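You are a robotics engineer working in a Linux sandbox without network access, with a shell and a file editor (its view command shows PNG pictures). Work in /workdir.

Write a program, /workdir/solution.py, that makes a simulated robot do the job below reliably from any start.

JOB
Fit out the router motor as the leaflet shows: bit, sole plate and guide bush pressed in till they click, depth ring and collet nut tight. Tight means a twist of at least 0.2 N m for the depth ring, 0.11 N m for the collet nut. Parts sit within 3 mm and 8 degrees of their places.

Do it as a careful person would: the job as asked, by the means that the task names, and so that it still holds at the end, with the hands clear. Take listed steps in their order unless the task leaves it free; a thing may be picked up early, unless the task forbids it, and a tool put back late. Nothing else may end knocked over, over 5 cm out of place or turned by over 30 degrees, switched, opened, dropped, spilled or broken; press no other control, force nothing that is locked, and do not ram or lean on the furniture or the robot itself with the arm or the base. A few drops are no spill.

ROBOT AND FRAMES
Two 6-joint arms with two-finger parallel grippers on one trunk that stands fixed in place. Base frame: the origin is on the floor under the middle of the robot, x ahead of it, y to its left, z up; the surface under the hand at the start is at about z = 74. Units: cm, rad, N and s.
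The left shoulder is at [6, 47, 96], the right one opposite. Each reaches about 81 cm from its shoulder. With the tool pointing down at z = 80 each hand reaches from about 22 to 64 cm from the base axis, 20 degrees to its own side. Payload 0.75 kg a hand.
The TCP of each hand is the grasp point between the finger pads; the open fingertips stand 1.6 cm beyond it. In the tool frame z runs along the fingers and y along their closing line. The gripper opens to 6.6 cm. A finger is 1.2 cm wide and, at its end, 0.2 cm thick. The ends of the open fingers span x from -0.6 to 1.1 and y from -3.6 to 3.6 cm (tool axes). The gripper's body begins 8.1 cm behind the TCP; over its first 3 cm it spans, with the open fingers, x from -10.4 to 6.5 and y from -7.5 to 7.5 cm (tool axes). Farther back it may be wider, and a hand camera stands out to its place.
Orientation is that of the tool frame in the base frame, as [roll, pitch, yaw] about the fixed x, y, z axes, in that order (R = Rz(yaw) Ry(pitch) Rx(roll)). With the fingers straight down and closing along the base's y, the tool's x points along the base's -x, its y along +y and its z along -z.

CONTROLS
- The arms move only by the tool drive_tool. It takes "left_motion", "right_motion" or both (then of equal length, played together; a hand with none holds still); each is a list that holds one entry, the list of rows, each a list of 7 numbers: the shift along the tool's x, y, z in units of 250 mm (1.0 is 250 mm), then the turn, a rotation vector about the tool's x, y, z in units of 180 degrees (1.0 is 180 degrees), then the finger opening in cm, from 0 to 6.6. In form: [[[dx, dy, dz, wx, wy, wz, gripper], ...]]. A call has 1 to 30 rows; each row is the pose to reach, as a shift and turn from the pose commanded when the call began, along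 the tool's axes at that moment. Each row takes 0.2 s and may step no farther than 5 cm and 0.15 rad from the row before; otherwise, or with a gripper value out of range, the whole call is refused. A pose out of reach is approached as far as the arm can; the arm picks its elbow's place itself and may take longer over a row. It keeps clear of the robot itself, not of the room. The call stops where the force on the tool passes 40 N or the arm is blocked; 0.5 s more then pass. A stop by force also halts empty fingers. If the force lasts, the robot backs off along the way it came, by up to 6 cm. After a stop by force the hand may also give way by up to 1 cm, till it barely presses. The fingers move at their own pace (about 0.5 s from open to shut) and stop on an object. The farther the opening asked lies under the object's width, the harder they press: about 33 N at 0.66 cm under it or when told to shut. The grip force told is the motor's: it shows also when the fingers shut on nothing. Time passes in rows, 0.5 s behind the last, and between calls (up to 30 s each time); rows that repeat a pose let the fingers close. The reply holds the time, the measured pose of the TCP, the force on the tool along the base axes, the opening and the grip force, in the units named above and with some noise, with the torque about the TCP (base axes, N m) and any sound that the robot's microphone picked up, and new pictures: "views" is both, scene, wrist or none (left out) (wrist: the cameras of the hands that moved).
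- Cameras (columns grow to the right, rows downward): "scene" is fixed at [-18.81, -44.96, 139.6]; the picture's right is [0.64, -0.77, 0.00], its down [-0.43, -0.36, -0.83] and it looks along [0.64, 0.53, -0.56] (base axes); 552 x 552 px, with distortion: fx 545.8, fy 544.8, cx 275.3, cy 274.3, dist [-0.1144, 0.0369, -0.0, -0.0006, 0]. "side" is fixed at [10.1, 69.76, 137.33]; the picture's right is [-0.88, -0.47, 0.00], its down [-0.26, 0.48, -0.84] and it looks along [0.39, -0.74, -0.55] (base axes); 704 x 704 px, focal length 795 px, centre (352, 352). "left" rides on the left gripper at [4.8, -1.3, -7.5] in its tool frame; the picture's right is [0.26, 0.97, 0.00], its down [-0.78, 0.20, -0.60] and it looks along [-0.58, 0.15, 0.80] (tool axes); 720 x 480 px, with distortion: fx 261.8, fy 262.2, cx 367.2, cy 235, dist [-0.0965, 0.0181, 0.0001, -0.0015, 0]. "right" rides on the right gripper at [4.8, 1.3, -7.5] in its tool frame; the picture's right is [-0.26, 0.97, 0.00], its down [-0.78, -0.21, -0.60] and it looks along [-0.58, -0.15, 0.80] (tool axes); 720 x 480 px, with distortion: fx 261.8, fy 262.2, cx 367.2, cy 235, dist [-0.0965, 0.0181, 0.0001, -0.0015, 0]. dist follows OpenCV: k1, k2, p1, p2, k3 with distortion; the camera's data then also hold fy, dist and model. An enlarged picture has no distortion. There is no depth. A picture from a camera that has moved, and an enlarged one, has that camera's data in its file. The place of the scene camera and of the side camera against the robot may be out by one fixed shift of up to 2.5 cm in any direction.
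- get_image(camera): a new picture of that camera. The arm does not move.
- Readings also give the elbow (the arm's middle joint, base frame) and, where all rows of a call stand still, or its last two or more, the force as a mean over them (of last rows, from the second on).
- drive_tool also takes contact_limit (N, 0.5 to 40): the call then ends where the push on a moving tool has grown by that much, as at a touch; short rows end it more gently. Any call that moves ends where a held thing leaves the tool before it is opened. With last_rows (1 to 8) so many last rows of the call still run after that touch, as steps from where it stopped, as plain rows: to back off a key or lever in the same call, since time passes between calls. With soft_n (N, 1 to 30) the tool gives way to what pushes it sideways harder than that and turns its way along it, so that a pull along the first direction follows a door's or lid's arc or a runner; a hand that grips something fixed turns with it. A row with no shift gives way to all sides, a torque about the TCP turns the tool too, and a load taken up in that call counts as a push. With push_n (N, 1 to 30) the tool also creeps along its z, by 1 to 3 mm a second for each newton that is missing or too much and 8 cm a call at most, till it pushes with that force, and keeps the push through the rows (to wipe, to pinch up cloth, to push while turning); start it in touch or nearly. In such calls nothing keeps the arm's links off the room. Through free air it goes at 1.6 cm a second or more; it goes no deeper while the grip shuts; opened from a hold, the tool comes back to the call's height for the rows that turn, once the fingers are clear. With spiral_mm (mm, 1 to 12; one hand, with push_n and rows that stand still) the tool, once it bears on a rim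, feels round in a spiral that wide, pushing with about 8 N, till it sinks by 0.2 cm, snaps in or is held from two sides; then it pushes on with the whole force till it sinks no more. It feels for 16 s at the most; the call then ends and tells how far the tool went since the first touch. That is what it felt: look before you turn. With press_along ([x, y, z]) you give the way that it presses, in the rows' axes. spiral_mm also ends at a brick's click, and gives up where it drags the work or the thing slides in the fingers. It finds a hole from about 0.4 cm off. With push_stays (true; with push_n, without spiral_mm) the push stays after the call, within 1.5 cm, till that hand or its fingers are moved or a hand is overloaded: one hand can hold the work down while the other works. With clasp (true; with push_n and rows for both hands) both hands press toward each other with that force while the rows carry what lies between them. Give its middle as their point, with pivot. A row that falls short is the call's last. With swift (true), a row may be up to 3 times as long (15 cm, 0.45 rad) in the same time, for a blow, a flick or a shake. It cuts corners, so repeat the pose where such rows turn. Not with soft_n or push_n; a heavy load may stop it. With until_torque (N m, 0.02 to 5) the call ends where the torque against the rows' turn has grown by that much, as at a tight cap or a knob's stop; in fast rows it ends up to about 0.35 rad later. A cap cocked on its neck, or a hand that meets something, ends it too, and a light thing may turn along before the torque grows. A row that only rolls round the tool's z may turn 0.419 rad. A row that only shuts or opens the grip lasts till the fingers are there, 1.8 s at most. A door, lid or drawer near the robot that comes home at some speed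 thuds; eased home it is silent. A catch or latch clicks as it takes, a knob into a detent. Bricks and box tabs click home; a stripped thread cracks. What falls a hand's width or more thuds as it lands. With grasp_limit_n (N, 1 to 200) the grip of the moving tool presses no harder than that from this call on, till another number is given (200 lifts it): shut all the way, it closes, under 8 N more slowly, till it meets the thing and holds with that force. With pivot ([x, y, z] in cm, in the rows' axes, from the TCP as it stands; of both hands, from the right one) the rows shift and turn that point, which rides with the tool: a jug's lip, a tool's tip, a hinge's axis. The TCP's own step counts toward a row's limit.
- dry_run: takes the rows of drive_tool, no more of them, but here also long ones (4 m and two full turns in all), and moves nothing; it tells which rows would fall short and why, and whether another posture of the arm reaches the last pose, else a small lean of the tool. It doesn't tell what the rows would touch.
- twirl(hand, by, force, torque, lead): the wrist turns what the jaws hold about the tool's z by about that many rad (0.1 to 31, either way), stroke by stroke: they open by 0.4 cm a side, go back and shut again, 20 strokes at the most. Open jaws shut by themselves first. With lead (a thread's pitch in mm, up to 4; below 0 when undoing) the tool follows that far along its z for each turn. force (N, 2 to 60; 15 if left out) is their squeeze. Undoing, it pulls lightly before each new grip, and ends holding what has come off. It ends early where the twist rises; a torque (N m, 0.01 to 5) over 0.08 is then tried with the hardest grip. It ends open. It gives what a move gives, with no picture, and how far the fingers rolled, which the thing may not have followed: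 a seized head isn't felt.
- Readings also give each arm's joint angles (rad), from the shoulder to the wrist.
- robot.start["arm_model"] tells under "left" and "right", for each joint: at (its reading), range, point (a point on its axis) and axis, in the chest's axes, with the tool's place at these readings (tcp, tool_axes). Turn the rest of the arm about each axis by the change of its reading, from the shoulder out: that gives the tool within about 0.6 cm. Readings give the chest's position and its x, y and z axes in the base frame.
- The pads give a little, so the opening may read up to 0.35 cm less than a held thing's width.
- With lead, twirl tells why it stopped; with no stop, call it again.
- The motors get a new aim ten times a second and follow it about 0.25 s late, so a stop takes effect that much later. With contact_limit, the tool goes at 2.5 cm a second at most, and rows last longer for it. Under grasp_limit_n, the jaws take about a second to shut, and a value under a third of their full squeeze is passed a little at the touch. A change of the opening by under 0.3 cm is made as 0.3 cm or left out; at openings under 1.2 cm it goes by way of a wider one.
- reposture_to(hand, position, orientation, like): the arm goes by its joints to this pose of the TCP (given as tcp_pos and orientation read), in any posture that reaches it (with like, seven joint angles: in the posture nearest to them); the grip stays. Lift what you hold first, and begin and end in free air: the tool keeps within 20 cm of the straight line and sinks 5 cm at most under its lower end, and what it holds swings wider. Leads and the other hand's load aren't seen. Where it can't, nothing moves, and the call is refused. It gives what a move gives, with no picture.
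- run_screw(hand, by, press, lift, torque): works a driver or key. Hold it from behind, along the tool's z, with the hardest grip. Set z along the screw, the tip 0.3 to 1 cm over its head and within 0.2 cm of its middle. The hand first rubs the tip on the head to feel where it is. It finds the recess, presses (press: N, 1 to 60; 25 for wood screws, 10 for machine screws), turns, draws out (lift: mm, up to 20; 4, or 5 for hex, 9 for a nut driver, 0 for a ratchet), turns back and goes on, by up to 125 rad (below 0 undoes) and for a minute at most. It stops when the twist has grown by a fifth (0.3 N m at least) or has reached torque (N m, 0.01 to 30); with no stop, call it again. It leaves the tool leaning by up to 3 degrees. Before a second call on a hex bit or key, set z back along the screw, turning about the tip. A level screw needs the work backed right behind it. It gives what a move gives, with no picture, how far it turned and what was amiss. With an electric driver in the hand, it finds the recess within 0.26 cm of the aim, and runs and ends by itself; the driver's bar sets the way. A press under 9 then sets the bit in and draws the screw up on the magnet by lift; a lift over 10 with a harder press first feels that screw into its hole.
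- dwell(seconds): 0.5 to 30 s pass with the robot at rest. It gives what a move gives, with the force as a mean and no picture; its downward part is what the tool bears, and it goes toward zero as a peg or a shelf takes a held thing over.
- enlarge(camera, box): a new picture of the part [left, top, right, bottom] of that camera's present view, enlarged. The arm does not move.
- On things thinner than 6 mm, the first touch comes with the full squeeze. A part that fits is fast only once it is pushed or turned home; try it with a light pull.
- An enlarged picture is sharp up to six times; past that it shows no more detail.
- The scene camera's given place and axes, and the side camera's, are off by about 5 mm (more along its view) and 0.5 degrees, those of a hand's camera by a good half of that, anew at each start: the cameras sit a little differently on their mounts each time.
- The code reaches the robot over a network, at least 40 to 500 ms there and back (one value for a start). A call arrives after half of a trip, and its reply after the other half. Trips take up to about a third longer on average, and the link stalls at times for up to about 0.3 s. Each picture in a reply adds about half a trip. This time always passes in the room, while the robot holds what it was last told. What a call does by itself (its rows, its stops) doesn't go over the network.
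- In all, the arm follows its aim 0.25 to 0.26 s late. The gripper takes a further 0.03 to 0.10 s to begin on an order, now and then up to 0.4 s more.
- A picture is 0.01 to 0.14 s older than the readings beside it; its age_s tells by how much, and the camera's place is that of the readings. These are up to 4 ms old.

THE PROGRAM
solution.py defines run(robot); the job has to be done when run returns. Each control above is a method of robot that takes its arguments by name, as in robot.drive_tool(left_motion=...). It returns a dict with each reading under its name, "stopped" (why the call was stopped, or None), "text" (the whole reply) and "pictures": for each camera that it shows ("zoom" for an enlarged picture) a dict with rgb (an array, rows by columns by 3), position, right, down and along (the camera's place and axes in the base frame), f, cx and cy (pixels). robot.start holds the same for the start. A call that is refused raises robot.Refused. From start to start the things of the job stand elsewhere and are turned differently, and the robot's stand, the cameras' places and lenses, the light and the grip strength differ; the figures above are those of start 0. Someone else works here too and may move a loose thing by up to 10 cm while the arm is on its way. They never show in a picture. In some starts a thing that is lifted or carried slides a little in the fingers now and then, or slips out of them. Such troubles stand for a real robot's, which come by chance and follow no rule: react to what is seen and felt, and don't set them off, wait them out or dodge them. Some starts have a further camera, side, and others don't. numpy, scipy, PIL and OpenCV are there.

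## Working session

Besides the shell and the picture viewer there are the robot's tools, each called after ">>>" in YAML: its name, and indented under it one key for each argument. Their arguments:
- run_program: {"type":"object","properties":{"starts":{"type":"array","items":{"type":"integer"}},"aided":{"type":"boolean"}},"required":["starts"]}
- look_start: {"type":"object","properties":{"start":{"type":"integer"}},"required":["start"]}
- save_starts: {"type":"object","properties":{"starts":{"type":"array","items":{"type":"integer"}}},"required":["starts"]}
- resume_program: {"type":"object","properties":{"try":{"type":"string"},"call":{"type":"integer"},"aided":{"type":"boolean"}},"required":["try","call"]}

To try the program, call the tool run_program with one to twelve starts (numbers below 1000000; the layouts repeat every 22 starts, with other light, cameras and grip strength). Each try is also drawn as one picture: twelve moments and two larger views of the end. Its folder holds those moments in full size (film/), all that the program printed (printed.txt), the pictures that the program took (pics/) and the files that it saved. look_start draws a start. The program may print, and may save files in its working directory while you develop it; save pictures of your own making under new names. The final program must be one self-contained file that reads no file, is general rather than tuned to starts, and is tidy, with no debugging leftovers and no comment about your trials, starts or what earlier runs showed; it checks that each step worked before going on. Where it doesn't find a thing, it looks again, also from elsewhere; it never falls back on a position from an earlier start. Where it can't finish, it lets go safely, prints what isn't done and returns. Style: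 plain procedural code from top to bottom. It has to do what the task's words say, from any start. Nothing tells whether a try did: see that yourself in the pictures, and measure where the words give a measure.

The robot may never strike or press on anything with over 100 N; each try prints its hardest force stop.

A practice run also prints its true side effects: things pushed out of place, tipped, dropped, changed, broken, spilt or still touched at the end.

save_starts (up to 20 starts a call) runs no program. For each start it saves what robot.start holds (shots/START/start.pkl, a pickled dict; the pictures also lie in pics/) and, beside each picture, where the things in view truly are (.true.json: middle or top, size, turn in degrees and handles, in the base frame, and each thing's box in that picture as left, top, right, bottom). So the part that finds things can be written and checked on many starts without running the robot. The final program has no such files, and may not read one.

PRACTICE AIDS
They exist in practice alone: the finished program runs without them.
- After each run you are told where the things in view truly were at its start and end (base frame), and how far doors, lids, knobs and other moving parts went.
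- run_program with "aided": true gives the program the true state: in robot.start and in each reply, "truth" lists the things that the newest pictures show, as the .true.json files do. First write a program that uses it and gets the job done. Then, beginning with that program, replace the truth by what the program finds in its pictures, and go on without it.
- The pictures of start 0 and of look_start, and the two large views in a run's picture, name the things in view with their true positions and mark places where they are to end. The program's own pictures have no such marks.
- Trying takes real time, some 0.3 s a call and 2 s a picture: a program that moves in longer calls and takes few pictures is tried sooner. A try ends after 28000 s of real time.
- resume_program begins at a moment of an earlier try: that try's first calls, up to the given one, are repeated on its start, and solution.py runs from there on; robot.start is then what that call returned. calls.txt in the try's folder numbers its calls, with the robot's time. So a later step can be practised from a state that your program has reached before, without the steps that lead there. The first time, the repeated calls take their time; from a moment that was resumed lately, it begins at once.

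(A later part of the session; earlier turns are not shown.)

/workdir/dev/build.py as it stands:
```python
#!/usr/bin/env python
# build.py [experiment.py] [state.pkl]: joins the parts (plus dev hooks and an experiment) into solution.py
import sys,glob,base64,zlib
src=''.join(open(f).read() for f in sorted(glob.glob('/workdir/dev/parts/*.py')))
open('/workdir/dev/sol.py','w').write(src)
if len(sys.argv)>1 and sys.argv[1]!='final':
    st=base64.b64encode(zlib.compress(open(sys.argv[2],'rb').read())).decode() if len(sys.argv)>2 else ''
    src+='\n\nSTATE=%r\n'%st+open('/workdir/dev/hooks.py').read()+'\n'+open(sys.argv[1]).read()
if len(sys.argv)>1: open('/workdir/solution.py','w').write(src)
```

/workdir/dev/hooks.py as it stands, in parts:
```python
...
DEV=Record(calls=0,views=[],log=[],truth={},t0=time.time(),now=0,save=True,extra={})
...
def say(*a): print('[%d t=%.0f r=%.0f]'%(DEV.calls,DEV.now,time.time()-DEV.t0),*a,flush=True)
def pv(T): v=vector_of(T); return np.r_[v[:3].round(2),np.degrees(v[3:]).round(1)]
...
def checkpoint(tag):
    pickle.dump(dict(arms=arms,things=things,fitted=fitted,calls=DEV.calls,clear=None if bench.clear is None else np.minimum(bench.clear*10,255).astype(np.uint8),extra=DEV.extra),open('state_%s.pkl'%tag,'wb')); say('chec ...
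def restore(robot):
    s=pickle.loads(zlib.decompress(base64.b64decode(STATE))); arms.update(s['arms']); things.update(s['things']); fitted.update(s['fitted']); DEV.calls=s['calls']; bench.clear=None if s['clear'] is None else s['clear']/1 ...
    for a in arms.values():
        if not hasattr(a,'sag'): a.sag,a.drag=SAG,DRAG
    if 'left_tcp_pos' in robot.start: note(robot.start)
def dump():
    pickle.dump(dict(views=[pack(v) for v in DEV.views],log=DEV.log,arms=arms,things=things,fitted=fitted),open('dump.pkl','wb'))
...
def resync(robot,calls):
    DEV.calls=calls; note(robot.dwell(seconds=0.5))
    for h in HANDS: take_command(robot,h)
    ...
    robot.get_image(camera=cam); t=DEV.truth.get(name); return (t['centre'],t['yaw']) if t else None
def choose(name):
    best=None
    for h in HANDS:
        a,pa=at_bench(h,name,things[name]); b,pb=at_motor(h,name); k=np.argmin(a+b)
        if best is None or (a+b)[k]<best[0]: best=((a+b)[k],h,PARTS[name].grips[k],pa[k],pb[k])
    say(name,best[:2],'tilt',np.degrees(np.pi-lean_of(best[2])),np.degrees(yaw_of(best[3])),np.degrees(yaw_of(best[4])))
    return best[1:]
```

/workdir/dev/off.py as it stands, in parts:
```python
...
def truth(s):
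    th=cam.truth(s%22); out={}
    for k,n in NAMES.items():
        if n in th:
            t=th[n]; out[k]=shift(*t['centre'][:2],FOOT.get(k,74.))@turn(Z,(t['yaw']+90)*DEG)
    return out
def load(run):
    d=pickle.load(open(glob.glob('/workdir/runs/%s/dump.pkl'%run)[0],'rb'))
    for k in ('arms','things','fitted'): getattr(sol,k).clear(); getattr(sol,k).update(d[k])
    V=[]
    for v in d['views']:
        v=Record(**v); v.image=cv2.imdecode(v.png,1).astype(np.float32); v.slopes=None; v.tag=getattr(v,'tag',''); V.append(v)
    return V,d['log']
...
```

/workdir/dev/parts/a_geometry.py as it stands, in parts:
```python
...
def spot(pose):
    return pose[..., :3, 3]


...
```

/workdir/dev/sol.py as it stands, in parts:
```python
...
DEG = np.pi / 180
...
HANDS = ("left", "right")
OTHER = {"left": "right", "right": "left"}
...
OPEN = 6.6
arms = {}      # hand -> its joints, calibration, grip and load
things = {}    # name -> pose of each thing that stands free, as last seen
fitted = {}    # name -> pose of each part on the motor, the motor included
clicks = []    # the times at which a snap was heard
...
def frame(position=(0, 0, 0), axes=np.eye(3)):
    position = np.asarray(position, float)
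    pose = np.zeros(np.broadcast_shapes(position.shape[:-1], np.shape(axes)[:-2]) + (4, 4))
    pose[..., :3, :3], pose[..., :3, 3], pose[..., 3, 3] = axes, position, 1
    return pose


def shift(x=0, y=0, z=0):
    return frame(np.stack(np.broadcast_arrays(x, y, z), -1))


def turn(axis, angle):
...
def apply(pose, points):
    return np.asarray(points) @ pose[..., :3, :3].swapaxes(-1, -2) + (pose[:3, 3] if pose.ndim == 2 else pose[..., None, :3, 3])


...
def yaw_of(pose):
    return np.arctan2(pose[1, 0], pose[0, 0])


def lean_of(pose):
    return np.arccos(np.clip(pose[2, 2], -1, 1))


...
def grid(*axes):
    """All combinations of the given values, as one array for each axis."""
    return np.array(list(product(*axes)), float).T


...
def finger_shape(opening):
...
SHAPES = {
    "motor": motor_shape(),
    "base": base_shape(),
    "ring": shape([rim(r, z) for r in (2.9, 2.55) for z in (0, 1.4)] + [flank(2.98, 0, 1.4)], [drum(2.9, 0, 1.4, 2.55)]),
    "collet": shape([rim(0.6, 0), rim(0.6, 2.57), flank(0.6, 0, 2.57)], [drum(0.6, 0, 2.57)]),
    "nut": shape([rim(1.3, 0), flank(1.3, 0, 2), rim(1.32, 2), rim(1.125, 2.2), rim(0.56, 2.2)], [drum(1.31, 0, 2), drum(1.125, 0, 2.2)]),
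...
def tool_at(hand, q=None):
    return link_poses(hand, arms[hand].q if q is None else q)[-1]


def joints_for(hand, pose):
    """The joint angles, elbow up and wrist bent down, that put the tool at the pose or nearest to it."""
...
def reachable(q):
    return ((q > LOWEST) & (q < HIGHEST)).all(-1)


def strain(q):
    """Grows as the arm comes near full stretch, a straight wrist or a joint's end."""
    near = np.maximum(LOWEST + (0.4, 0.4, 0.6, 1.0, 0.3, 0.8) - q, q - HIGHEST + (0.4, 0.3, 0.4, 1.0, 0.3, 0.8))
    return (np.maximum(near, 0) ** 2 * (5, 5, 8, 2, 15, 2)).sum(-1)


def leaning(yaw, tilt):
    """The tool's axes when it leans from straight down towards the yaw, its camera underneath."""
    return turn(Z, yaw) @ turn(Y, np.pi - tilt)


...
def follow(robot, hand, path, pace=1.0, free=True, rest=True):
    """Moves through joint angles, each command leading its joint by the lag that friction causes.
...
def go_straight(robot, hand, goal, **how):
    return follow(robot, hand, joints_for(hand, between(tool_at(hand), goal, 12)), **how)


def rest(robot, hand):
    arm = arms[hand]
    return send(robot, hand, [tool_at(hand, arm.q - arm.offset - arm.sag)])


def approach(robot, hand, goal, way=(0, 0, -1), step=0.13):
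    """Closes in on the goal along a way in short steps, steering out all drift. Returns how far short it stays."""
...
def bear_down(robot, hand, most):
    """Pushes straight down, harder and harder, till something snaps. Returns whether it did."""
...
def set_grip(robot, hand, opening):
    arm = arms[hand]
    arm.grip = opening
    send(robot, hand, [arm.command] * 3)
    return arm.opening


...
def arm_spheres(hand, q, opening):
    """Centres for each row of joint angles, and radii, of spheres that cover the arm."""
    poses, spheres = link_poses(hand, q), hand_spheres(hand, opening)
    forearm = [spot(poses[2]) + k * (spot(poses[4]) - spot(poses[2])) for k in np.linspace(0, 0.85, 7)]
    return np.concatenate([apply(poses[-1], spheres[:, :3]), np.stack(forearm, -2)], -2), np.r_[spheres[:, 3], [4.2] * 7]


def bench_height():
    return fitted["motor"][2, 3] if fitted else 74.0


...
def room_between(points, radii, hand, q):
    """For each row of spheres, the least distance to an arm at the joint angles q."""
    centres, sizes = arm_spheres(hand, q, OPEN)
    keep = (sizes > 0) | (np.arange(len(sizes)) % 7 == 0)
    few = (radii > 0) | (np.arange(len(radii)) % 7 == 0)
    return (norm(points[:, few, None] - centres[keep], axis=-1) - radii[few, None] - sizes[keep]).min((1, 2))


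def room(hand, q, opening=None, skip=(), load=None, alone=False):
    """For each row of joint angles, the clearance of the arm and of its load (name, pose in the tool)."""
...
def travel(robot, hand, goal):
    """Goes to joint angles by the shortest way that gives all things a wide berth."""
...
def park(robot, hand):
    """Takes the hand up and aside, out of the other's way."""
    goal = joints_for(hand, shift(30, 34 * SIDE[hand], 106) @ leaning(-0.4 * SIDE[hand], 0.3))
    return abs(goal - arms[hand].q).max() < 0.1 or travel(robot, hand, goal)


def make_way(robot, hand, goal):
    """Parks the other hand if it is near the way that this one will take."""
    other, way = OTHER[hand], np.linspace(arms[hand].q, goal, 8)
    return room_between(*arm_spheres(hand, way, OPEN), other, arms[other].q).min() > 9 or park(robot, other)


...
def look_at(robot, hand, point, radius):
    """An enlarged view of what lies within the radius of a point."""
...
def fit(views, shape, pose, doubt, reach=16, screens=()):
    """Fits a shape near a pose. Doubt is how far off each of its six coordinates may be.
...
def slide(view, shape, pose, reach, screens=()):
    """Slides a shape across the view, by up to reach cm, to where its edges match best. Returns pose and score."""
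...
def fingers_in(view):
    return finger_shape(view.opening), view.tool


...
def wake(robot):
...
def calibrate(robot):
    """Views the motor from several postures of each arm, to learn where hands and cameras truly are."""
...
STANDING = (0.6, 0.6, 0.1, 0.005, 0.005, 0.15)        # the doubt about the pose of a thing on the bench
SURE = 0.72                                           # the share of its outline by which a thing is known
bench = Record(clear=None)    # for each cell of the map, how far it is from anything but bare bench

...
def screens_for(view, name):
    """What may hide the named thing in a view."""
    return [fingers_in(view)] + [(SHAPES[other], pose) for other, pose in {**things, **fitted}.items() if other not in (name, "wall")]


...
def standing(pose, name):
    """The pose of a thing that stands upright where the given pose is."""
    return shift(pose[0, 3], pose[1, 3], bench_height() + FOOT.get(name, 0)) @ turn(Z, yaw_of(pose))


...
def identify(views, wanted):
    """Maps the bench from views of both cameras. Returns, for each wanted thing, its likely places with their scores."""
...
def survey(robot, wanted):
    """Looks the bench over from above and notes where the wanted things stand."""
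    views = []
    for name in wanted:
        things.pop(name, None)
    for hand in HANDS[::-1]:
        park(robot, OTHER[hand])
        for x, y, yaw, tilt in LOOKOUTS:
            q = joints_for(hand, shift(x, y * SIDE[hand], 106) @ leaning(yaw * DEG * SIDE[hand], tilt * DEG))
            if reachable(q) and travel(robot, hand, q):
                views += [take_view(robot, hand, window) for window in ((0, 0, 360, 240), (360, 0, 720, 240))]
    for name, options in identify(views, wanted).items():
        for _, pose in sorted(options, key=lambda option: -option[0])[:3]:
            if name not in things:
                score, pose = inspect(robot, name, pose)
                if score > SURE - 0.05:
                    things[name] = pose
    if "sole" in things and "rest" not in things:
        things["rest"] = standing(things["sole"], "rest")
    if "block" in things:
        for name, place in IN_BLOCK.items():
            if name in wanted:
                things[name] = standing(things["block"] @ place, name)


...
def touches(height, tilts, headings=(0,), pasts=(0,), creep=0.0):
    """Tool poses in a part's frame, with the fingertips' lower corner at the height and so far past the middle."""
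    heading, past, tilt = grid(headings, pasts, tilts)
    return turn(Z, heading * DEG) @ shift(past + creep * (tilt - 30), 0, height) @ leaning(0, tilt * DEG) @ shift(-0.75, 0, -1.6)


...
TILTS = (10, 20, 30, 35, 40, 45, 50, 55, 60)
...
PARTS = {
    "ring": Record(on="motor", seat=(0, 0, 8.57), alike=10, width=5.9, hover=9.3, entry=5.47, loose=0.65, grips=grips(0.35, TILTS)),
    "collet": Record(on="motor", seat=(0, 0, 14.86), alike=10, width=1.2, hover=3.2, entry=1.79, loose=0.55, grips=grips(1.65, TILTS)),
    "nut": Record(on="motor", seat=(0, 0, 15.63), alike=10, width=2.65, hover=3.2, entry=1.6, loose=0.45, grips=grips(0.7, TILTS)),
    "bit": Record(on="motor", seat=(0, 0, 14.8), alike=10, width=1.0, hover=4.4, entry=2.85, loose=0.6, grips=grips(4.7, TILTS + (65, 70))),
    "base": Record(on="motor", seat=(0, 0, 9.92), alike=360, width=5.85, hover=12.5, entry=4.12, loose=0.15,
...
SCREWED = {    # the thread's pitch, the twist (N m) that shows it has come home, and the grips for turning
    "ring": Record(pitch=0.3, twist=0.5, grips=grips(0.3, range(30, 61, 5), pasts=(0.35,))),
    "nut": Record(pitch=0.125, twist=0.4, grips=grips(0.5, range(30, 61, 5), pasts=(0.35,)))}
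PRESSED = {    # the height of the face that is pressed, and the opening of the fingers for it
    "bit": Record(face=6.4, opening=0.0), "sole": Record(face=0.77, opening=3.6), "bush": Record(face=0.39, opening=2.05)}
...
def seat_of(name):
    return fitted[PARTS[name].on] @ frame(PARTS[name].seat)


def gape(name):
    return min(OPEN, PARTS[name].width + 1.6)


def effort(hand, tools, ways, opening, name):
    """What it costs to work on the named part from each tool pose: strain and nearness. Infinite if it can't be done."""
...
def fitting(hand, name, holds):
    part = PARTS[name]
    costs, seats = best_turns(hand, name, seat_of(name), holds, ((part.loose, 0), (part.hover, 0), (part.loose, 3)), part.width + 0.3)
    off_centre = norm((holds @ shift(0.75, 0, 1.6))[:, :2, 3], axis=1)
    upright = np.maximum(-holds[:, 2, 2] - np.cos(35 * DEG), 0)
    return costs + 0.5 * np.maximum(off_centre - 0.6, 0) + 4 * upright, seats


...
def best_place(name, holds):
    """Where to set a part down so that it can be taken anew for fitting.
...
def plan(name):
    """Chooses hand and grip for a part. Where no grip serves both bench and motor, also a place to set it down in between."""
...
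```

View /workdir/start0/pics/000_side.png

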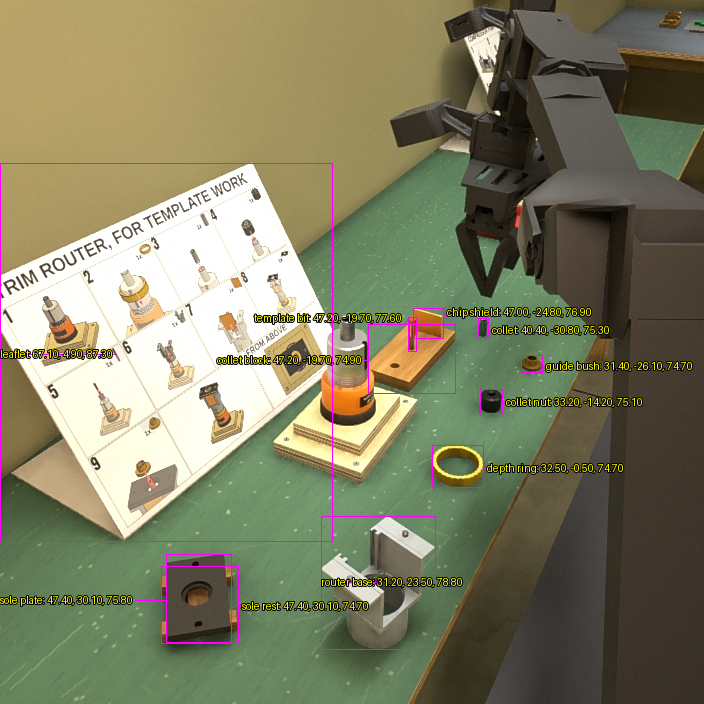

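```bash
cd /workdir && ls runs | tail -15; ls runs/029_start0 runs/029_start0/film; cat runs/029_start0/printed.txt | cut -c1-220 | head -80; cd dev; python build.py; python - <<'E'
from off import *
for s in range(22):
    t=truth(s); print(s,' '.join('%s(%.0f,%.0f)'%(k[:4],*spot(v)[:2]) for k,v in t.items() if k not in('bit','shield')))
E
```

```text
017_start0
018_start0
019_start0
020_start0
021_start0
022_start0
023_start0
024_start0
025_start0
026_start0
027_start0
028_start0
029_start0
030_start0
031_start0
runs/029_start0:
calls.txt
dump.pkl
film
film.png
pics
printed.txt
solution.py
state_bush.pkl
state_bush_held.pkl
state_bush_in.pkl
state_sole.pkl

runs/029_start0/film:
00_822s.png
01_866s.png
02_914s.png
03_963s.png
04_983s.png
05_988s.png
06_988s.png
07_1015s.png
08_1070s.png
09_1126s.png
10_1132s.png
11_1160s.png
[740 t=986 r=120] 0.8236887416372407 [-0.03  0.    9.19 -0.2  -0.4  -0.  ]
[741 t=986 r=121] 0.7950896264954278 [-0.    0.01  9.14 -0.3   0.2  -0.  ]
[742 t=986 r=121] ([47.5, -1.0, 93.5], -90.0)
[758 t=1002 r=131] 4 [ 1.1  -1.05  2.35] [ 4.4 -4.4  6.1] [ 0.02 -0.01 -0.04 -0.1  -0.2  -0.3 ] 3.59
[759 t=1004 r=132] 6 [-1.1   1.15  2.3 ] [-1.2  1.5  4.3] [ 0.04  0.02 -0.05 -0.    0.1   0.3 ] 3.6
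[760 t=1004 r=134] 8 [-0.5   0.4   4.15] [ 0.4 -1.9  6.5] [ 0.09  0.03 -0.04 -0.   -0.1   0.2 ] 3.61
[761 t=1006 r=134] 10 [-0.7   1.35  5.9 ] [-3.   1.3  7.7] [ 0.07  0.04 -0.04  0.1  -0.1   0.2 ] 3.6
[762 t=1006 r=135] 12 [0.8  0.7  8.05] [-1.7  0.3  8.8] [ 0.02  0.08 -0.04  0.4  -0.2   0.1 ] 3.6
[763 t=1008 r=136] 14 [ 1.65  0.55 10.65] [ 2.3 -3.  12.9] [-0.01  0.09 -0.05  0.5  -0.3  -0.  ] 3.6
[764 t=1008 r=137] 16 [ 0.5   2.05 12.2 ] [ 2.5 -1.6 15.5] [ 0.01  0.07 -0.07  0.5  -0.3   0.1 ] 3.6
[765 t=1010 r=138] 18 [-0.75  2.85 13.45] [ 4.2 -3.4 17.6] [ 0.02  0.06 -0.13  0.4  -0.5   0.1 ] 3.59
[766 t=1010 r=139] 20 [-2.85  4.55 14.65] [ 0.8 -1.9 18.8] [ 0.03  0.07 -0.14  0.5  -0.6   0.1 ] 3.59
   [767 drive_tool t=1011.8] None ['heard: snap']
[767 t=1012 r=140] 22 [-3.25  5.5  16.25] [ 0.4 -0.2 20.3] [ 0.03  0.05 -0.16  0.5  -0.9   0.2 ] 3.6
[770 t=1015 r=142] 0.7464033390172843 [-0.15 -0.01  9.04  0.1   0.5   0.  ]
[771 t=1015 r=143] 0.8408003851161658 [ 0.    0.    9.02 -0.2  -0.   -0.  ]
[772 t=1015 r=144] ([47.5, -1.0, 93.4], -90.0)
[772 t=1015 r=144] checkpoint sole
[772 t=1015 r=144] bush (np.float64(1.621482361645941), 'right') tilt 29.999999999999993 90.00013526674337 50.18205649972092
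[775 t=1024 r=149] look 0.77 [ 0.05  0.05  0.12  0.    0.   -0.  ]
[777 t=1026 r=150] look 0.79 [ 0.02  0.04  0.04  0.    0.   -0.  ]
[783 t=1033 r=153] at grip [ 0.16  0.12  0.14 -0.1   0.1  -0.  ]
[784 t=1035 r=154] opening 2.59 33.2 [ 0.07  0.06  0.14  0.   -0.   -0.3 ]
   [785 drive_tool t=1036.2] stopped in row 3 (right hand): the held thing left the tool; the commanded pose is now the measured one ['stopped in row 3 (right hand): the held thing left the tool; the commanded pose is no
[787 t=1037 r=156] held 0.09 [-0.04 -0.04  0.03 -2.4   1.9  -0.3 ] 0.0
[787 t=1037 r=156] checkpoint bush_held
[791 t=1045 r=161] measure 0.18 [ 0.08  0.21  3.15 -0.3  -1.7  49.9 ] slip [ 0.18 -0.01 -0.15 -0.9  -1.8  -0.  ] [(0.64, array([ 0.04, -0.01,  0.1 ])), (0.62, array([0.03, 0.  , 0.06]))]
[794 t=1047 r=163] measure 0.15 [-0.17 -0.22  1.59 -1.8   4.2  50.  ] slip [-0.16  0.01 -0.03  0.3   4.1   0.  ] [(0.71, array([ 0.07, -0.02,  0.08])), (0.7, array([0.  , 0.01, 0.06]))]
[803 t=1056 r=170] short 1.3079096950746134 [[ 4.  5.  5.  2.  2.  3.  1.  2.]
 [-5. -4. -4. -5. -4. -4. -5. -5.]] [-1.9 -2.7  3.8]
[805 t=1056 r=172] measure 0.14 [-0.21  0.17  1.4  -0.1   1.6  49.9 ] slip [-0.07  0.21 -0.07  0.4   2.5   0.  ] [(0.72, array([0.06, 0.  , 0.09])), (0.71, array([ 0.03, -0.  ,  0.06]))]
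[808 t=1059 r=174] measure 0.17 [-0.39  0.19  2.26  3.9   5.   49.7 ] slip [-0.01  0.1  -0.01  4.7   0.6   0.  ] [(0.69, array([ 0.04, -0.  ,  0.1 ])), (0.67, array([0.03, 0.01, 0.05]))]
[811 t=1062 r=178] measure 0.15 [-0.05  0.26  1.23  0.9   3.2  49.9 ] slip [ 0.11  0.08 -0.13  1.9   2.3   0.  ] [(0.72, array([ 0.06, -0.01,  0.09])), (0.7, array([0.05, 0.  , 0.07]))]
[824 t=1074 r=187] short 1.0319524914072957 [[ 6.  8.  8.  7.  4.  3.  2.  2. -0.  3.]
 [-7. -5. -5. -6. -7. -8. -8. -7. -8. -7.]] [-2.  -0.8  2.6]
[826 t=1074 r=189] measure 0.18 [ 0.17  0.35  1.05  4.6  -0.2  50.4 ] slip [ 0.27  0.   -0.17  3.8  -0.3   0.  ] [(0.75, array([ 0.06, -0.01,  0.09])), (0.72, array([0.08, 0.03, 0.04]))]
[829 t=1076 r=192] measure 0.15 [-0.05  0.32  1.41  7.2   8.4  50.5 ] slip [ 0.08  0.11 -0.07  5.9   5.1   0.  ] [(0.74, array([ 0.05, -0.  ,  0.11])), (0.73, array([0.06, 0.02, 0.07]))]
[832 t=1079 r=196] measure 0.17 [ 0.07  0.26  0.87  2.6  -0.6  50.1 ] slip [ 0.2   0.12 -0.13  2.   -2.1  -0.  ] [(0.74, array([ 0.07, -0.02,  0.09])), (0.73, array([0.05, 0.01, 0.05]))]
[840 t=1087 r=201] short 0.6221665854110086 [[ -2.  -3.  -5.  -8. -12. -14. -18.]
 [ -7.  -8.  -9.  -9. -11. -14. -15.]] [-2.4 -3.2  0.8]
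[842 t=1087 r=203] measure 0.19 [ 0.14  0.49  0.84  3.8  -3.8  50.3 ] slip [ 0.17  0.24  0.02  2.1  -3.4   0.  ] [(0.74, array([ 0.08, -0.03,  0.08])), (0.71, array([0.07, 0.04, 0.07]))]
[845 t=1090 r=206] measure 0.16 [ 0.2   0.5   1.51  2.4   1.6  50.4 ] slip [ 0.03 -0.02 -0.05  1.    4.7   0.  ] [(0.74, array([0.05, 0.  , 0.1 ])), (0.71, array([0.03, 0.03, 0.09]))]
[848 t=1092 r=209] measure 0.16 [-0.02 -0.2   0.88 -1.2   4.1  50.  ] slip [-0.09 -0.11 -0.09  0.8   3.5  -0.  ] [(0.75, array([ 0.07, -0.01,  0.09])), (0.74, array([0.07, 0.05, 0.07]))]
[863 t=1106 r=217] short 0.3420816182162554 [[ 5.  8.  6.  3.  2.  0.  0.  0. -2. -3.]
 [-0. -2. -1. -1.  3. -1.  1.  2. -1. -3.]] [0.7 0.9 0.3]
[865 t=1106 r=219] measure 0.16 [ 0.09  0.    0.51 -1.2  -2.2  50.  ] slip [-0.03 -0.06  0.01 -1.8  -0.3   0.  ] [(0.73, array([ 0.09, -0.02,  0.08])), (0.76, array([0.08, 0.06, 0.07]))]
[868 t=1108 r=222] measure 0.16 [ 0.22 -0.29  1.6  -2.1   0.5  50.1 ] slip [-0.01 -0.25  0.03  0.3   2.2   0.  ] [(0.74, array([ 0.07, -0.01,  0.1 ])), (0.76, array([0.07, 0.03, 0.08]))]
[871 t=1111 r=224] measure 0.14 [ 0.13 -0.11  1.41 -1.7   4.8  49.7 ] slip [-0.02 -0.16 -0.1   0.5   4.7   0.  ] [(0.74, array([ 0.07, -0.01,  0.09])), (0.75, array([0.06, 0.05, 0.11]))]
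[881 t=1121 r=229] short 1.2357716017007334 [[11. 12. 12.  8.  4. -1. -2. -9. -9.]
 [ 8.  8.  7.  6.  5.  4.  3.  3.  2.]] [ 0.8  1.8 -0.1]
[883 t=1121 r=231] measure 0.19 [ 0.11 -0.03  1.24 -0.9   1.3  49.8 ] slip [ 0.01 -0.04 -0.12 -0.3   2.1   0.  ] [(0.75, array([ 0.07, -0.01,  0.1 ])), (0.76, array([0.08, 0.05, 0.1 ]))]
[892 t=1132 r=236] short 0.009562733622132669 [ 0.   0.7 -0.9]
[894 t=1132 r=238] measure 0.30 [-0.18 -0.21  0.14  1.   -2.4  49.7 ] slip [-0.21  0.08  0.03 -0.1  -2.7  -0.  ] [(0.71, array([ 0.08, -0.02,  0.08])), (0.71, array([0.04, 0.03, 0.13]))]
[895 t=1132 r=239] height 0.13749737357716896 ([31.2, -27.5, 74.7], -115.0)
[895 t=1132 r=239] checkpoint bush_in
[896 t=1133 r=239] 4 [ 0.   -0.35  2.45] [ 0.9  1.5 -0.2] [-0.   -0.01 -0.    0.2   0.1  -0.2 ] 0.0
[897 t=1134 r=240] 6 [-0.45 -1.1   5.55] [0.7 0.2 0.3] [-0.17 -0.14 -0.33  0.1   0.6  -0.4 ] 0.0
[898 t=1135 r=241] 8 [-0.8 -1.2  9.4] [0.8 1.3 5.6] [-0.21 -0.26 -0.98 -0.1   0.9  -0.4 ] 0.0
[899 t=1136 r=241] 10 [-1.2  -1.85 11.6 ] [ 0.9  0.9 11.5] [-0.13 -0.19 -1.02  0.1   0.4  -0.4 ] 0.0
[900 t=1137 r=242] 12 [-1.65 -2.3  11.85] [-0.4 -0.2 12.8] [-0.11 -0.18 -1.03  0.2   0.3  -0.4 ] 0.0
[901 t=1138 r=244] 14 [-1.45 -2.2  12.45] [ 0.6  0.9 12.4] [-0.1  -0.16 -1.04  0.2   0.3  -0.5 ] 0.0
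[902 t=1139 r=245] 16 [-1.75 -2.65 14.25] [ 3.2  1.3 16.4] [-0.11 -0.17 -1.04  0.2   0.4  -0.2 ] 0.0
[903 t=1140 r=246] 18 [-3.35 -3.3  15.05] [ 1.2  0.2 16.8] [-0.1  -0.18 -1.04  0.3   0.5  -0.2 ] 0.0
[904 t=1142 r=247] 20 [-3.95 -3.4  16.65] [ 1.4  0.5 20.7] [-0.1  -0.18 -1.05  0.2   0.4  -0.2 ] 0.0
[905 t=1142 r=248] 22 [-4.65 -3.65 17.3 ] [ 0.2  2.2 18. ] [-0.1  -0.18 -1.05  0.2   0.4  -0.2 ] 0.0
[906 t=1144 r=249] 24 [-4.75 -4.75 20.3 ] [ 1.8  3.1 23.2] [-0.11 -0.19 -1.06  0.2   0.3  -0.1 ] 0.0
[907 t=1144 r=250] 26 [-5.65 -6.3  21.7 ] [ 1.9  1.3 21.1] [-0.1  -0.19 -1.06  0.6   0.4  -0.4 ] 0.0
[908 t=1146 r=251] 28 [-6.6  -6.95 25.15] [ 2.6  2.2 28.4] [-0.12 -0.21 -1.06  0.6   0.5  -0.3 ] 0.0
[909 t=1146 r=252] 30 [-7.9  -8.05 25.95] [ 3.5  1.5 27.9] [-0.12 -0.21 -1.06  0.6   0.5  -0.3 ] 0.0
[910 t=1148 r=253] 32 [-9.65 -8.8  28.  ] [ 1.   2.7 28. ] [-0.12 -0.24 -1.06  0.5   0.7  -0.2 ] 0.0
[914 t=1152 r=257] 0.26436217220675373 [ 0.01 -0.   -0.07 -0.5  -0.8  -0.  ]
[915 t=1152 r=259] 0.32091840955526335 [-0.01  0.01  0.39  0.7  -0.3  -0.  ]
[915 t=1152 r=259] checkpoint bush
[917 t=1160 r=262] end
0 coll(40,-31) base(31,24) ring(32,-0) nut(33,-14) sole(47,30) bush(31,-26) bloc(47,-20) leaf(67,5)
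1 coll(33,-5) base(39,28) ring(42,-8) nut(32,13) sole(57,40) bush(34,8) bloc(51,-12)
2 coll(30,-3) base(66,29) ring(49,15) nut(47,-15) sole(50,32) bush(33,-10) bloc(38,-22)
3 coll(35,-28) base(33,6) ring(49,15) nut(64,-35) sole(48,31) bush(38,-21) bloc(50,-21) leaf(70,4)
4 coll(32,-4) base(34,25) ring(30,10) nut(32,-16) sole(48,32) bush(35,-24) bloc(45,-21) leaf(61,4)
5 coll(56,19) base(46,20) ring(40,34) nut(50,-33) sole(51,32) bush(38,13) bloc(44,-14)
6 coll(31,-7) base(33,5) ring(37,24) nut(33,-25) sole(50,19) bush(36,-31) bloc(46,-20)
7 coll(44,-16) base(46,22) ring(56,27) nut(46,-8) sole(56,41) bush(43,9) bloc(56,-12) leaf(73,18)
8 coll(46,20) base(35,-10) ring(37,25) nut(30,13) sole(45,36) bush(26,-2) bloc(45,-9) leaf(63,13)
9 coll(31,-28) base(45,15) ring(36,14) nut(32,2) sole(31,27) bush(35,-20) bloc(44,-22) leaf(61,-8)
10 coll(38,9) base(37,-0) ring(41,18) nut(51,16) sole(47,30) bush(40,-14) bloc(51,-20) leaf(72,-5)
11 coll(38,-8) base(37,-17) ring(41,13) nut(33,-7) sole(52,25) bush(39,-29) bloc(51,-21) leaf(68,4)
12 coll(49,-15) base(43,25) ring(46,13) nut(47,5) sole(60,27) bush(57,-34) bloc(55,-17) leaf(76,12)
13 coll(52,13) base(43,20) ring(55,36) nut(37,5) sole(59,22) bush(38,-21) bloc(52,-20)
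14 coll(35,-7) base(34,18) ring(30,29) nut(29,3) sole(44,32) bush(33,-16) bloc(45,-18)
15 coll(48,21) base(34,45) ring(37,27) nut(50,26) sole(50,38) bush(30,-8) bloc(42,-15) leaf(64,8)
16 coll(34,-18) base(32,0) ring(40,17) nut(30,-12) sole(50,19) bush(41,-17) bloc(51,-19)
17 coll(46,16) base(33,-0) ring(42,22) nut(41,-36) sole(54,25) bush(34,-30) bloc(47,-20) leaf(66,-3)
18 coll(29,-4) base(52,21) ring(35,19) nut(37,-5) sole(37,30) bush(32,4) bloc(52,-14) leaf(68,1)
19 coll(32,-23) base(38,21) ring(32,-11) nut(37,9) sole(59,25) bush(36,3) bloc(51,-28)
20 coll(74,-31) base(47,15) ring(41,-7) nut(35,-6) sole(55,27) bush(48,-32) bloc(54,-20) leaf(72,6)
21 coll(35,-32) base(42,16) ring(40,5) nut(37,-28) sole(53,16) bush(42,-8) bloc(54,-29)
```

```bash
cd /workdir/dev && cat > parts/h_handle.py <<'E'


# ---------------------------------------------------------------- picking up and setting down

def holding(hand):
    arm = arms[hand]
    if arm.load and arm.opening < 0.3 * PARTS[arm.load[0]].width:
        say('LOST', arm.load[0], pv(tool_at(hand)))  #DEV
        arm.load = None
    return arm.load is not None


def look_again(robot, hand, name, pose, reach):
    """Finds a part that stands before the hand. Returns the share of its outline that shows, and its pose."""
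    shape = SHAPES[name]
    view = look_at(robot, hand, apply(pose, shape.middle), shape.size + reach)
    screens = screens_for(view, name)
    pose, found, _ = fit([view], shape, slide(view, shape, pose, reach, screens)[0], (0.3, 0.3, 0.3, 0.005, 0.005, 0.1), 16, screens)
    return found, frame(spot(pose)) @ turn(Z, yaw_of(pose))


def fit_load(hand, views, screens):
    """Finds how the held part lies in the fingers now. Returns whether it shows."""
    arm, (name, held) = arms[hand], arms[hand].load
    shape, tool, pads = SHAPES[name], tool_at(hand), shift(z=1)
    swung = tool @ pads @ turn(Y, np.array([-0.14, 0, 0.14])) @ inv(pads) @ held
    starts = [tool @ held] + [slide(view, shape, pose, 0.8, screens)[0] for view in views for pose in swung]
    fits = [fit(views, shape, start, (0.15, 0.15, 0.15, 0.05, 0.05, 0.05), 24, screens) for start in starts]
    pose, found, _ = max(fits, key=lambda result: result[1] + 0.03 * (result is fits[0]))
    say('load %.2f (%.2f) open %.2f' % (found, fits[0][1], arm.opening), 'slip', pv(inv(tool @ held) @ pose), 'at', pv(inv(seat_of(name)) @ pose) if len(views) > 1 else '', [(round(v.found, 2), v.moved.round(2)) for v in views if len(views) > 1])  #DEV
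    DEV.log.append(dict(kind='measure', views=[v.index for v in views], poses=[v.pose for v in views], name=name, pose=pose, fingers=[(a.opening, tool_at(h)) for h, a in arms.items()], fitted=dict(fitted)))  #DEV
    if found > FAINT:
        arm.load = name, inv(tool) @ pose
    return found > FAINT


def look_at_load(robot, hand):
    name, held = arms[hand].load
    view = look_at(robot, hand, apply(tool_at(hand) @ held, SHAPES[name].middle), SHAPES[name].size + 0.8)
    return fit_load(hand, [view], [fingers_in(view)])


def let_go(robot, hand, name):
    """Opens the fingers just enough and draws them back."""
    arms[hand].load = None
    set_grip(robot, hand, min(OPEN, PARTS[name].width + 0.9))
    go_straight(robot, hand, tool_at(hand) @ shift(z=-3), pace=0.4, free=False)


def pick(robot, name, hand, grip, pose):
    """Takes a part from where it stands and lifts it clear. A part that isn't where it was seen is forgotten."""
    arm, part, above = arms[hand], PARTS[name], joints_for(hand, pose @ grip @ shift(z=-6))
    arm.grip = gape(name)
    if not (make_way(robot, hand, above) and travel(robot, hand, above)):
        return False
    for back, reach in ((3, 1.5), (1.2, 0.4)):
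        found, seen = look_again(robot, hand, name, pose, reach)
        say('look %.2f' % found, pv(inv(pose) @ seen))  #DEV
        if found < FAINT:
            break
        pose = seen
        go_straight(robot, hand, pose @ grip @ shift(z=-back), pace=0.5)
    else:
        approach(robot, hand, pose @ grip, (pose @ grip)[:3, Z], 0.2)
        set_grip(robot, hand, 0)
        say('gripped %.2f' % arm.opening, DEV.last[hand + '_grasp_force'], pv(inv(pose @ grip) @ tool_at(hand)))  #DEV
        if 0.3 * part.width < arm.opening < part.width + 0.2:
            arm.load = name, inv(tool_at(hand)) @ pose
            go_straight(robot, hand, shift(z=4 if pose[2, 3] < bench_height() + 5 else part.hover) @ tool_at(hand), pace=0.4)
        else:
            set_grip(robot, hand, gape(name))
            go_straight(robot, hand, tool_at(hand) @ shift(z=-3), pace=0.4)
    del things[name]
    if holding(hand):
        look_at_load(robot, hand)
    else:
        go_straight(robot, hand, shift(z=10) @ tool_at(hand))
    return holding(hand)


def put_down(robot, hand):
    """Stands the held part on the bench, where it can be taken anew."""
    arm, (name, held) = arms[hand], arms[hand].load
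    place = best_place(name, {hand: (inv(held)[None], np.zeros(1))})[3]
    if place is not None:
        say('put down at', pv(place))  #DEV
        above = joints_for(hand, shift(z=2.5) @ place @ inv(held))
        if make_way(robot, hand, above) and travel(robot, hand, above) and holding(hand):
            look_at_load(robot, hand)
            go_straight(robot, hand, shift(z=1.2) @ place @ inv(arm.load[1]), pace=0.4)
            approach(robot, hand, shift(z=-0.4) @ place @ inv(arm.load[1]))
            say('down', pv(inv(place) @ tool_at(hand) @ arm.load[1]), arm.force)  #DEV
            things[name] = shift(*(spot(tool_at(hand) @ arm.load[1]) - spot(place))[:2]) @ place
            let_go(robot, hand, name)
            go_straight(robot, hand, shift(z=3) @ tool_at(hand))


# ---------------------------------------------------------------- lining up

def stack():
    """The motor with all that is fitted on it, as one shape."""
    edges, solids = [], []
    for name, pose in fitted.items():
        at = inv(fitted["motor"]) @ pose
        edges += [(kind, apply(at, start), *([apply(at, sizes[0])] if kind == "line" else sizes)) for kind, start, *sizes in SHAPES[name].edges]
        solids += [Record(corners=apply(at, solid.corners), planes=solid.planes @ inv(at), bore=solid.bore, radius=solid.radius,
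                          centre=apply(at, (*solid.centre, 0))[:2]) for solid in SHAPES[name].solids]
    return shape(edges, solids)


def both_fingers():
    return [(finger_shape(arm.opening), tool_at(hand)) for hand, arm in arms.items()]


def watch_from(hand, point, work):
    """Joint angles from which a hand sees a point square to the other's view, as that one takes the joint angles in work."""
    other = OTHER[hand]
    yaw, tilt, away = grid(np.arange(-150, 151, 10) * DEG, np.array([40, 50, 60]) * DEG, (17, 20, 24, 29))
    tools = leaning(yaw, tilt)
    sights = leaning(yaw, tilt + 12 * DEG)[:, :3, Z]
    eyes = point - away[:, None] * sights
    tools[:, :3, 3] = eyes - spot(tools @ arms[hand].mount)
    options = joints_for(hand, tools)
    good = np.flatnonzero(reachable(options))
    options, eyes, away, yaw = options[good], eyes[good], away[good], yaw[good]
    points, radii = arm_spheres(hand, options, arms[hand].opening)
    gaps = np.min([room(hand, options, alone=True)] + [room_between(points, radii, other, q) - 1.5 for q in work], 0)
    centres, sizes = arm_spheres(other, work[0], arms[other].opening)
    rays = eyes[:, None] + np.linspace(0, 0.85, 12)[:, None] * (point - eyes)[:, None]
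    clear = (norm(rays[:, :, None] - centres[sizes > 0], axis=-1) - sizes[sizes > 0]).min((1, 2))
    across = point - spot(tool_at(other, work[0]) @ arms[other].mount)
    costs = strain(options) + away / 10 + 4 * np.cos(yaw - np.arctan2(across[1], across[0])) ** 2 + np.maximum(4 - gaps, 0) ** 2 / 4
    costs = np.where(gaps > 1.5, costs + 20 * (clear < 1.5), np.inf)
    return options[costs.argmin()] if np.isfinite(costs.min()) else None


def view_of_stack(robot, hand, point, radius, screens):
    """A view of the work whose pose is set right by the fitted parts that it shows."""
    view, whole = look_at(robot, hand, point, radius), stack()
    start = slide(view, whole, fitted["motor"], 0.35, screens)[0]
    seen, view.found, _ = fit([view], whole, start, (0.15, 0.15, 0.15, 0.006, 0.006, 0.006), 12, screens)
    view.pose = fitted["motor"] @ inv(seen) @ view.pose
    view.moved = apply(seen @ inv(fitted["motor"]), point) - point
    return view


def measure(robot, hand):
    """Finds the held part against the fitted ones, with both cameras. Returns whether it is still there."""
    if not holding(hand):
        return False
    name, held = arms[hand].load
    shape, pose = SHAPES[name], tool_at(hand) @ held
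    point = (apply(pose, shape.middle) + spot(pose)) / 2 - (0, 0, 0.5)
    views = [view_of_stack(robot, viewer, point, max(shape.size + 0.3, 2.6), both_fingers() + [(shape, pose)]) for viewer in HANDS]
    return fit_load(hand, views, both_fingers() + [(stack(), fitted["motor"])])


def locate(robot, hand, name):
    """Looks how high a part on the motor sits. Returns whether it shows, its height, and where the hand sees the motor shifted to."""
    shape, pose = SHAPES[name], fitted.pop(name)
    view = view_of_stack(robot, hand, apply(pose, shape.middle), max(shape.size + 0.8, 3), both_fingers() + [(shape, pose)])
    screens, height = both_fingers() + [(stack(), fitted["motor"])], pose[2, 3] - seat_of(name)[2, 3]
    fits = [fit([view], shape, shift(z=up - height) @ pose, (0.03, 0.03, 0.3, 0.02, 0.02, 0.001), 12, screens)
            for up in np.arange(max(0, height - 0.7), height + 0.4, 0.15)]
    seen, found, _ = max(fits, key=lambda result: result[1])
    say('locate', name, hand, '%.2f' % found, pv(inv(seat_of(name)) @ seen), round(view.found, 2), view.moved.round(2))  #DEV
    DEV.log.append(dict(kind='measure', views=[view.index], poses=[view.pose], name=name, pose=seen, fingers=[(a.opening, tool_at(h)) for h, a in arms.items()], fitted=dict(fitted)))  #DEV
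    rise = (seen[2, 3] - pose[2, 3]) * (found > FAINT)
    fitted[name] = shift(z=rise) @ pose
    return found > FAINT, height + rise, frame(view.moved)


def insert(robot, hand):
    """Carries the held part over its seat, lines it up and lowers it till it may be let go. Returns whether it got there."""
    arm, name = arms[hand], arms[hand].load[0]
    part, (costs, seats) = PARTS[name], fitting(hand, name, inv(arm.load[1])[None])

    def tool_for(height):
        return seats[0] @ shift(z=height) @ inv(arm.load[1])

    def height():
        return (inv(seats[0]) @ tool_at(hand) @ arm.load[1])[2, 3]

    work = joints_for(hand, np.array([tool_for(up) for up in (part.entry, part.hover, part.loose)]))
    post = watch_from(OTHER[hand], spot(seats[0]) + (0, 0, part.entry), work) if np.isfinite(costs[0]) else None
    say('insert', name, hand, costs, 'heading %.0f' % np.degrees(yaw_of(tool_for(0)) + np.pi), post is not None)  #DEV
    if post is None or not (make_way(robot, hand, work[1]) and travel(robot, hand, work[1]) and travel(robot, OTHER[hand], post)):
        return False
    if not measure(robot, hand):
        return False
    start = part.entry + 1.1
    for _ in range(8):
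        go_straight(robot, hand, tool_for(start), pace=0.4)
        if not measure(robot, hand):
            break
        short = approach(robot, hand, tool_for(max(part.loose, start - 1.7)))
        say('short %.2f' % short, (100 * np.array(DEV.extra['trace'])[-10:, :2]).round().T.tolist(), arm.force)  #DEV
        if short < 0.2 and holding(hand) and height() > part.loose + 0.15:
            short = approach(robot, hand, tool_for(part.loose), step=0.22)  #DEV
            say('short %.2f' % short, arm.force)  #DEV
        if not measure(robot, hand):
            break
        if height() < part.loose + 0.2:
            return True
        start = height() + 0.9
    if holding(hand):
        go_straight(robot, hand, tool_for(part.hover), pace=0.4, free=False)
    return False


# ---------------------------------------------------------------- making fast

def twist_on(hand):
    """The torque with which the hand turns clockwise about the motor's axis."""
    arm = arms[hand]
    return arm.torque[Z] + np.cross(spot(tool_at(hand)) - spot(fitted["motor"]), arm.force)[Z] / 100


def longest_stroke(name):
    """The hand, grip, and first and last heading for the longest easy turn round a part on the motor."""
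    headings, best = np.arange(150, -151, -5) * DEG, (-np.inf, None, None, 0, 0)
    for hand, grip in product(HANDS, SCREWED[name].grips):
        costs = effort(hand, seat_of(name) @ turn(Z, headings) @ grip, ((0, 0), (2, 0)), gape(name), name)
        for first in range(len(headings) - 6):
            for last in range(first + 6, min(first + 25, len(headings))):
                worth = (last - first) / 8 - costs[first:last + 1].max()
                if worth > best[0]:
                    best = worth, hand, grip, headings[first], headings[last]
    return best[1:]


def screw_down(robot, name):
    """Turns a part down its thread, stroke by stroke, till it holds the twist twice running or the fingers skid on it."""
    thread, (hand, grip, first, last) = SCREWED[name], longest_stroke(name)
    height, moved, firm, spare = fitted[name][2, 3] - seat_of(name)[2, 3], np.eye(4), 0, 0

    def tools(heading, up=0.0):
        return moved @ seat_of(name) @ shift(z=height + up) @ turn(Z, heading) @ grip

    if hand is None or not park(robot, OTHER[hand]):
        return False
    say('stroke', hand, np.degrees([np.pi - lean_of(grip), first, last]))  #DEV
    arms[hand].grip = gape(name)
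    if not travel(robot, hand, joints_for(hand, tools(first, 1.4))):
        return False
    for _ in range(30):
        shows, height, moved = locate(robot, hand, name)
        approach(robot, hand, tools(first), step=0.25)
        gripped = set_grip(robot, hand, 0) > PARTS[name].width - 0.4
        heading, stuck = first, False
        line = 'open %.2f:' % arms[hand].opening  #DEV
        while gripped and heading > last + 0.01 and not stuck:
            near = height / thread.pitch - (first - heading) / (2 * np.pi) < 0.4
            way = np.linspace(heading, max(last, heading - (0.15 if near else 0.45)), 5)[1:]
            heading, path = way[-1], joints_for(hand, tools(way, (way - first) * thread.pitch / (2 * np.pi)))
            gripped = follow(robot, hand, path, free=False, rest=False) and arms[hand].opening > PARTS[name].width - 0.4
            stuck = twist_on(hand) > thread.twist
            line += ' %.2f' % twist_on(hand)  #DEV
        say(line, 'open %.2f' % arms[hand].opening)  #DEV
        rest(robot, hand)
        set_grip(robot, hand, gape(name))
        down = shows and height < 0.06 + 0.2 * thread.pitch
        firm = stuck * (1 + firm * (first - heading < 0.8))
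        spare += down * (first - heading)
        if down and (firm >= 2 or spare > 7):
            break
        way = np.r_[heading, np.linspace(heading, first, 16)]
        follow(robot, hand, joints_for(hand, tools(way, np.r_[1.0, np.full(16, 1.4)])))
    go_straight(robot, hand, shift(z=2) @ tool_at(hand), pace=0.4)
    return down and (firm >= 2 or spare > 7)


def press_home(robot, name, heard):
    """Presses a part down with the fingertips till it clicks; heard is the count of clicks before it was put on."""
    press = PRESSED[name]
    holds = touches(press.face, TILTS, range(0, 360, 15))
    costs = np.array([effort(hand, fitted[name] @ holds, ((0, 0), (2.5, 0)), press.opening, name) for hand in HANDS]) + 2 * holds[:, 2, 2]
    hand, hold = HANDS[costs.min(1).argmin()], holds[costs.min(0).argmin()]
    above = joints_for(hand, shift(z=2.5) @ fitted[name] @ hold)
    say('press', name, hand, costs.min(), np.degrees(np.pi - lean_of(hold)), 'clicks', len(clicks) - heard)  #DEV
    arms[hand].grip = press.opening
    if not (np.isfinite(costs.min()) and park(robot, OTHER[hand]) and travel(robot, hand, above)):
        return False
    for force in (26, 32, 37, 37, 0):
        shows, height, moved = locate(robot, hand, name)
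        if not force or shows and height < 0.15 and len(clicks) > heard:
            break
        approach(robot, hand, moved @ shift(z=-0.15) @ fitted[name] @ hold, step=0.2)
        bear_down(robot, hand, force)
        go_straight(robot, hand, shift(z=2.5) @ fitted[name] @ hold, pace=0.5, free=False)
    return shows and height < 0.15 and len(clicks) > heard


# ---------------------------------------------------------------- the job

def still_loose():
    return [name for name in ("block", *PARTS) if name not in fitted]


def put_on(robot, name):
    """Brings a part from the bench to its place on the motor. Returns whether it sits there."""
    if name not in things:
        survey(robot, still_loose())
        say('survey', {key: pv(pose)[[0, 1, 5]].tolist() for key, pose in things.items()})  #DEV
    job = plan(name) if name in things else None
    say('PLAN', name, job and (round(job.cost, 1), job.hand, 'tilt %.0f' % np.degrees(np.pi - lean_of(job.grip)), 'via bench' * (job.place is not None)))  #DEV
    if not job or not pick(robot, name, job.hand, job.grip, job.pose):
        return False
    if job.place is not None or not insert(robot, job.hand):
        if holding(job.hand):
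            put_down(robot, job.hand)
        return False
    height = (tool_at(job.hand) @ arms[job.hand].load[1])[2, 3] - seat_of(name)[2, 3]
    let_go(robot, job.hand, name)
    fitted[name] = seat_of(name) @ shift(z=height)
    for hand in (OTHER[job.hand], job.hand):
        shows, height, _ = locate(robot, hand, name)
        if shows and height < (PARTS[name].loose + 0.3 if name in SCREWED or name in PRESSED else 0.2):
            return True
    things[name] = fitted.pop(name)
    return False


def fit_part(robot, name):
    """Puts a part on and makes it fast. Returns whether that worked."""
    heard = len(clicks)
    if not any(put_on(robot, name) for _ in range(7)):
        return False
    checkpoint(name + '_on')  #DEV
    if name in SCREWED and not screw_down(robot, name) or name in PRESSED and not press_home(robot, name, heard):
        return False
    fitted[name] = seat_of(name)
    checkpoint(name)  #DEV
    return True


def run(robot):
    wake(robot)
    left = list(PARTS)
    if calibrate(robot):
        say('calibrated', pv(fitted['motor']))  #DEV
        while left and fit_part(robot, left[0]):
            left.pop(0)
    for hand in HANDS:
        if holding(hand):
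            put_down(robot, hand)
        park(robot, hand)
    print("Not done: " + ", ".join(left) if left else "The router is fitted out.")
E
python - <<'E'
import re
p='/workdir/dev/parts/f_survey.py'; s=open(p).read()
s=s.replace('''SURE = 0.72                                           # the share of its outline by which a thing is known
''','''SURE, FAINT = 0.72, 0.5                               # the share of its outline by which a thing is known, or known again
''')
s=s.replace('''    views = []
    for name in wanted:
        things.pop(name, None)
    for hand in HANDS[::-1]:''','''    views = []
    for hand in HANDS[::-1]:''')
s=s.replace('''    for name, options in identify(views, wanted).items():''','''    for name in wanted:
        things.pop(name, None)
    for name, options in identify(views, wanted).items():''')
open(p,'w').write(s)
p='/workdir/dev/build.py'; s=open(p).read()
s=s.replace("if len(sys.argv)>1: open(","if sys.argv[1:]==['final']: src=''.join(l for l in src.splitlines(True) if not l.rstrip().endswith('#DEV'))\nif len(sys.argv)>1: open(")
open(p,'w').write(s)
p='/workdir/dev/hooks.py'; s=open(p).read()
s=s[:s.index('def choose(name)')]
s=s.replace("pickle.dump(dict(arms=arms,things=things,fitted=fitted,calls=DEV.calls,","pickle.dump(dict(arms=arms,things=things,fitted=fitted,clicks=clicks,calls=DEV.calls,")
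s=s.replace("DEV.extra=s['extra']","DEV.extra=s['extra']; clicks.extend(s.get('clicks',[]))")
s+='''def finish(robot,names):
    for name in names:
        ok=fit_part(robot,name); say('FIT',name,ok)
        if not ok: break
    for h in HANDS: park(robot,h)
'''
open(p,'w').write(s)
p='/workdir/dev/parts/h_handle.py'; s=open(p).read()
s=s.replace("short = approach(robot, hand, tool_for(part.loose), step=0.22)  #DEV\n            say('short %.2f' % short, arm.force)  #DEV","approach(robot, hand, tool_for(part.loose), step=0.22)\n            say('height %.2f' % height(), arm.force)  #DEV")
open(p,'w').write(s)
E
cat > x16.py <<'E'
def experiment(robot):
    resync(robot,772)
    things['rest']=standing(shift(47.4,30.1),'rest')
    finish(robot,['bush'])
E
python build.py x16.py ../runs/029_start0/state_sole.pkl && python -m pyflakes sol.py 2>/dev/null | head; python -c "import sol"
```

```text
(no output)
```

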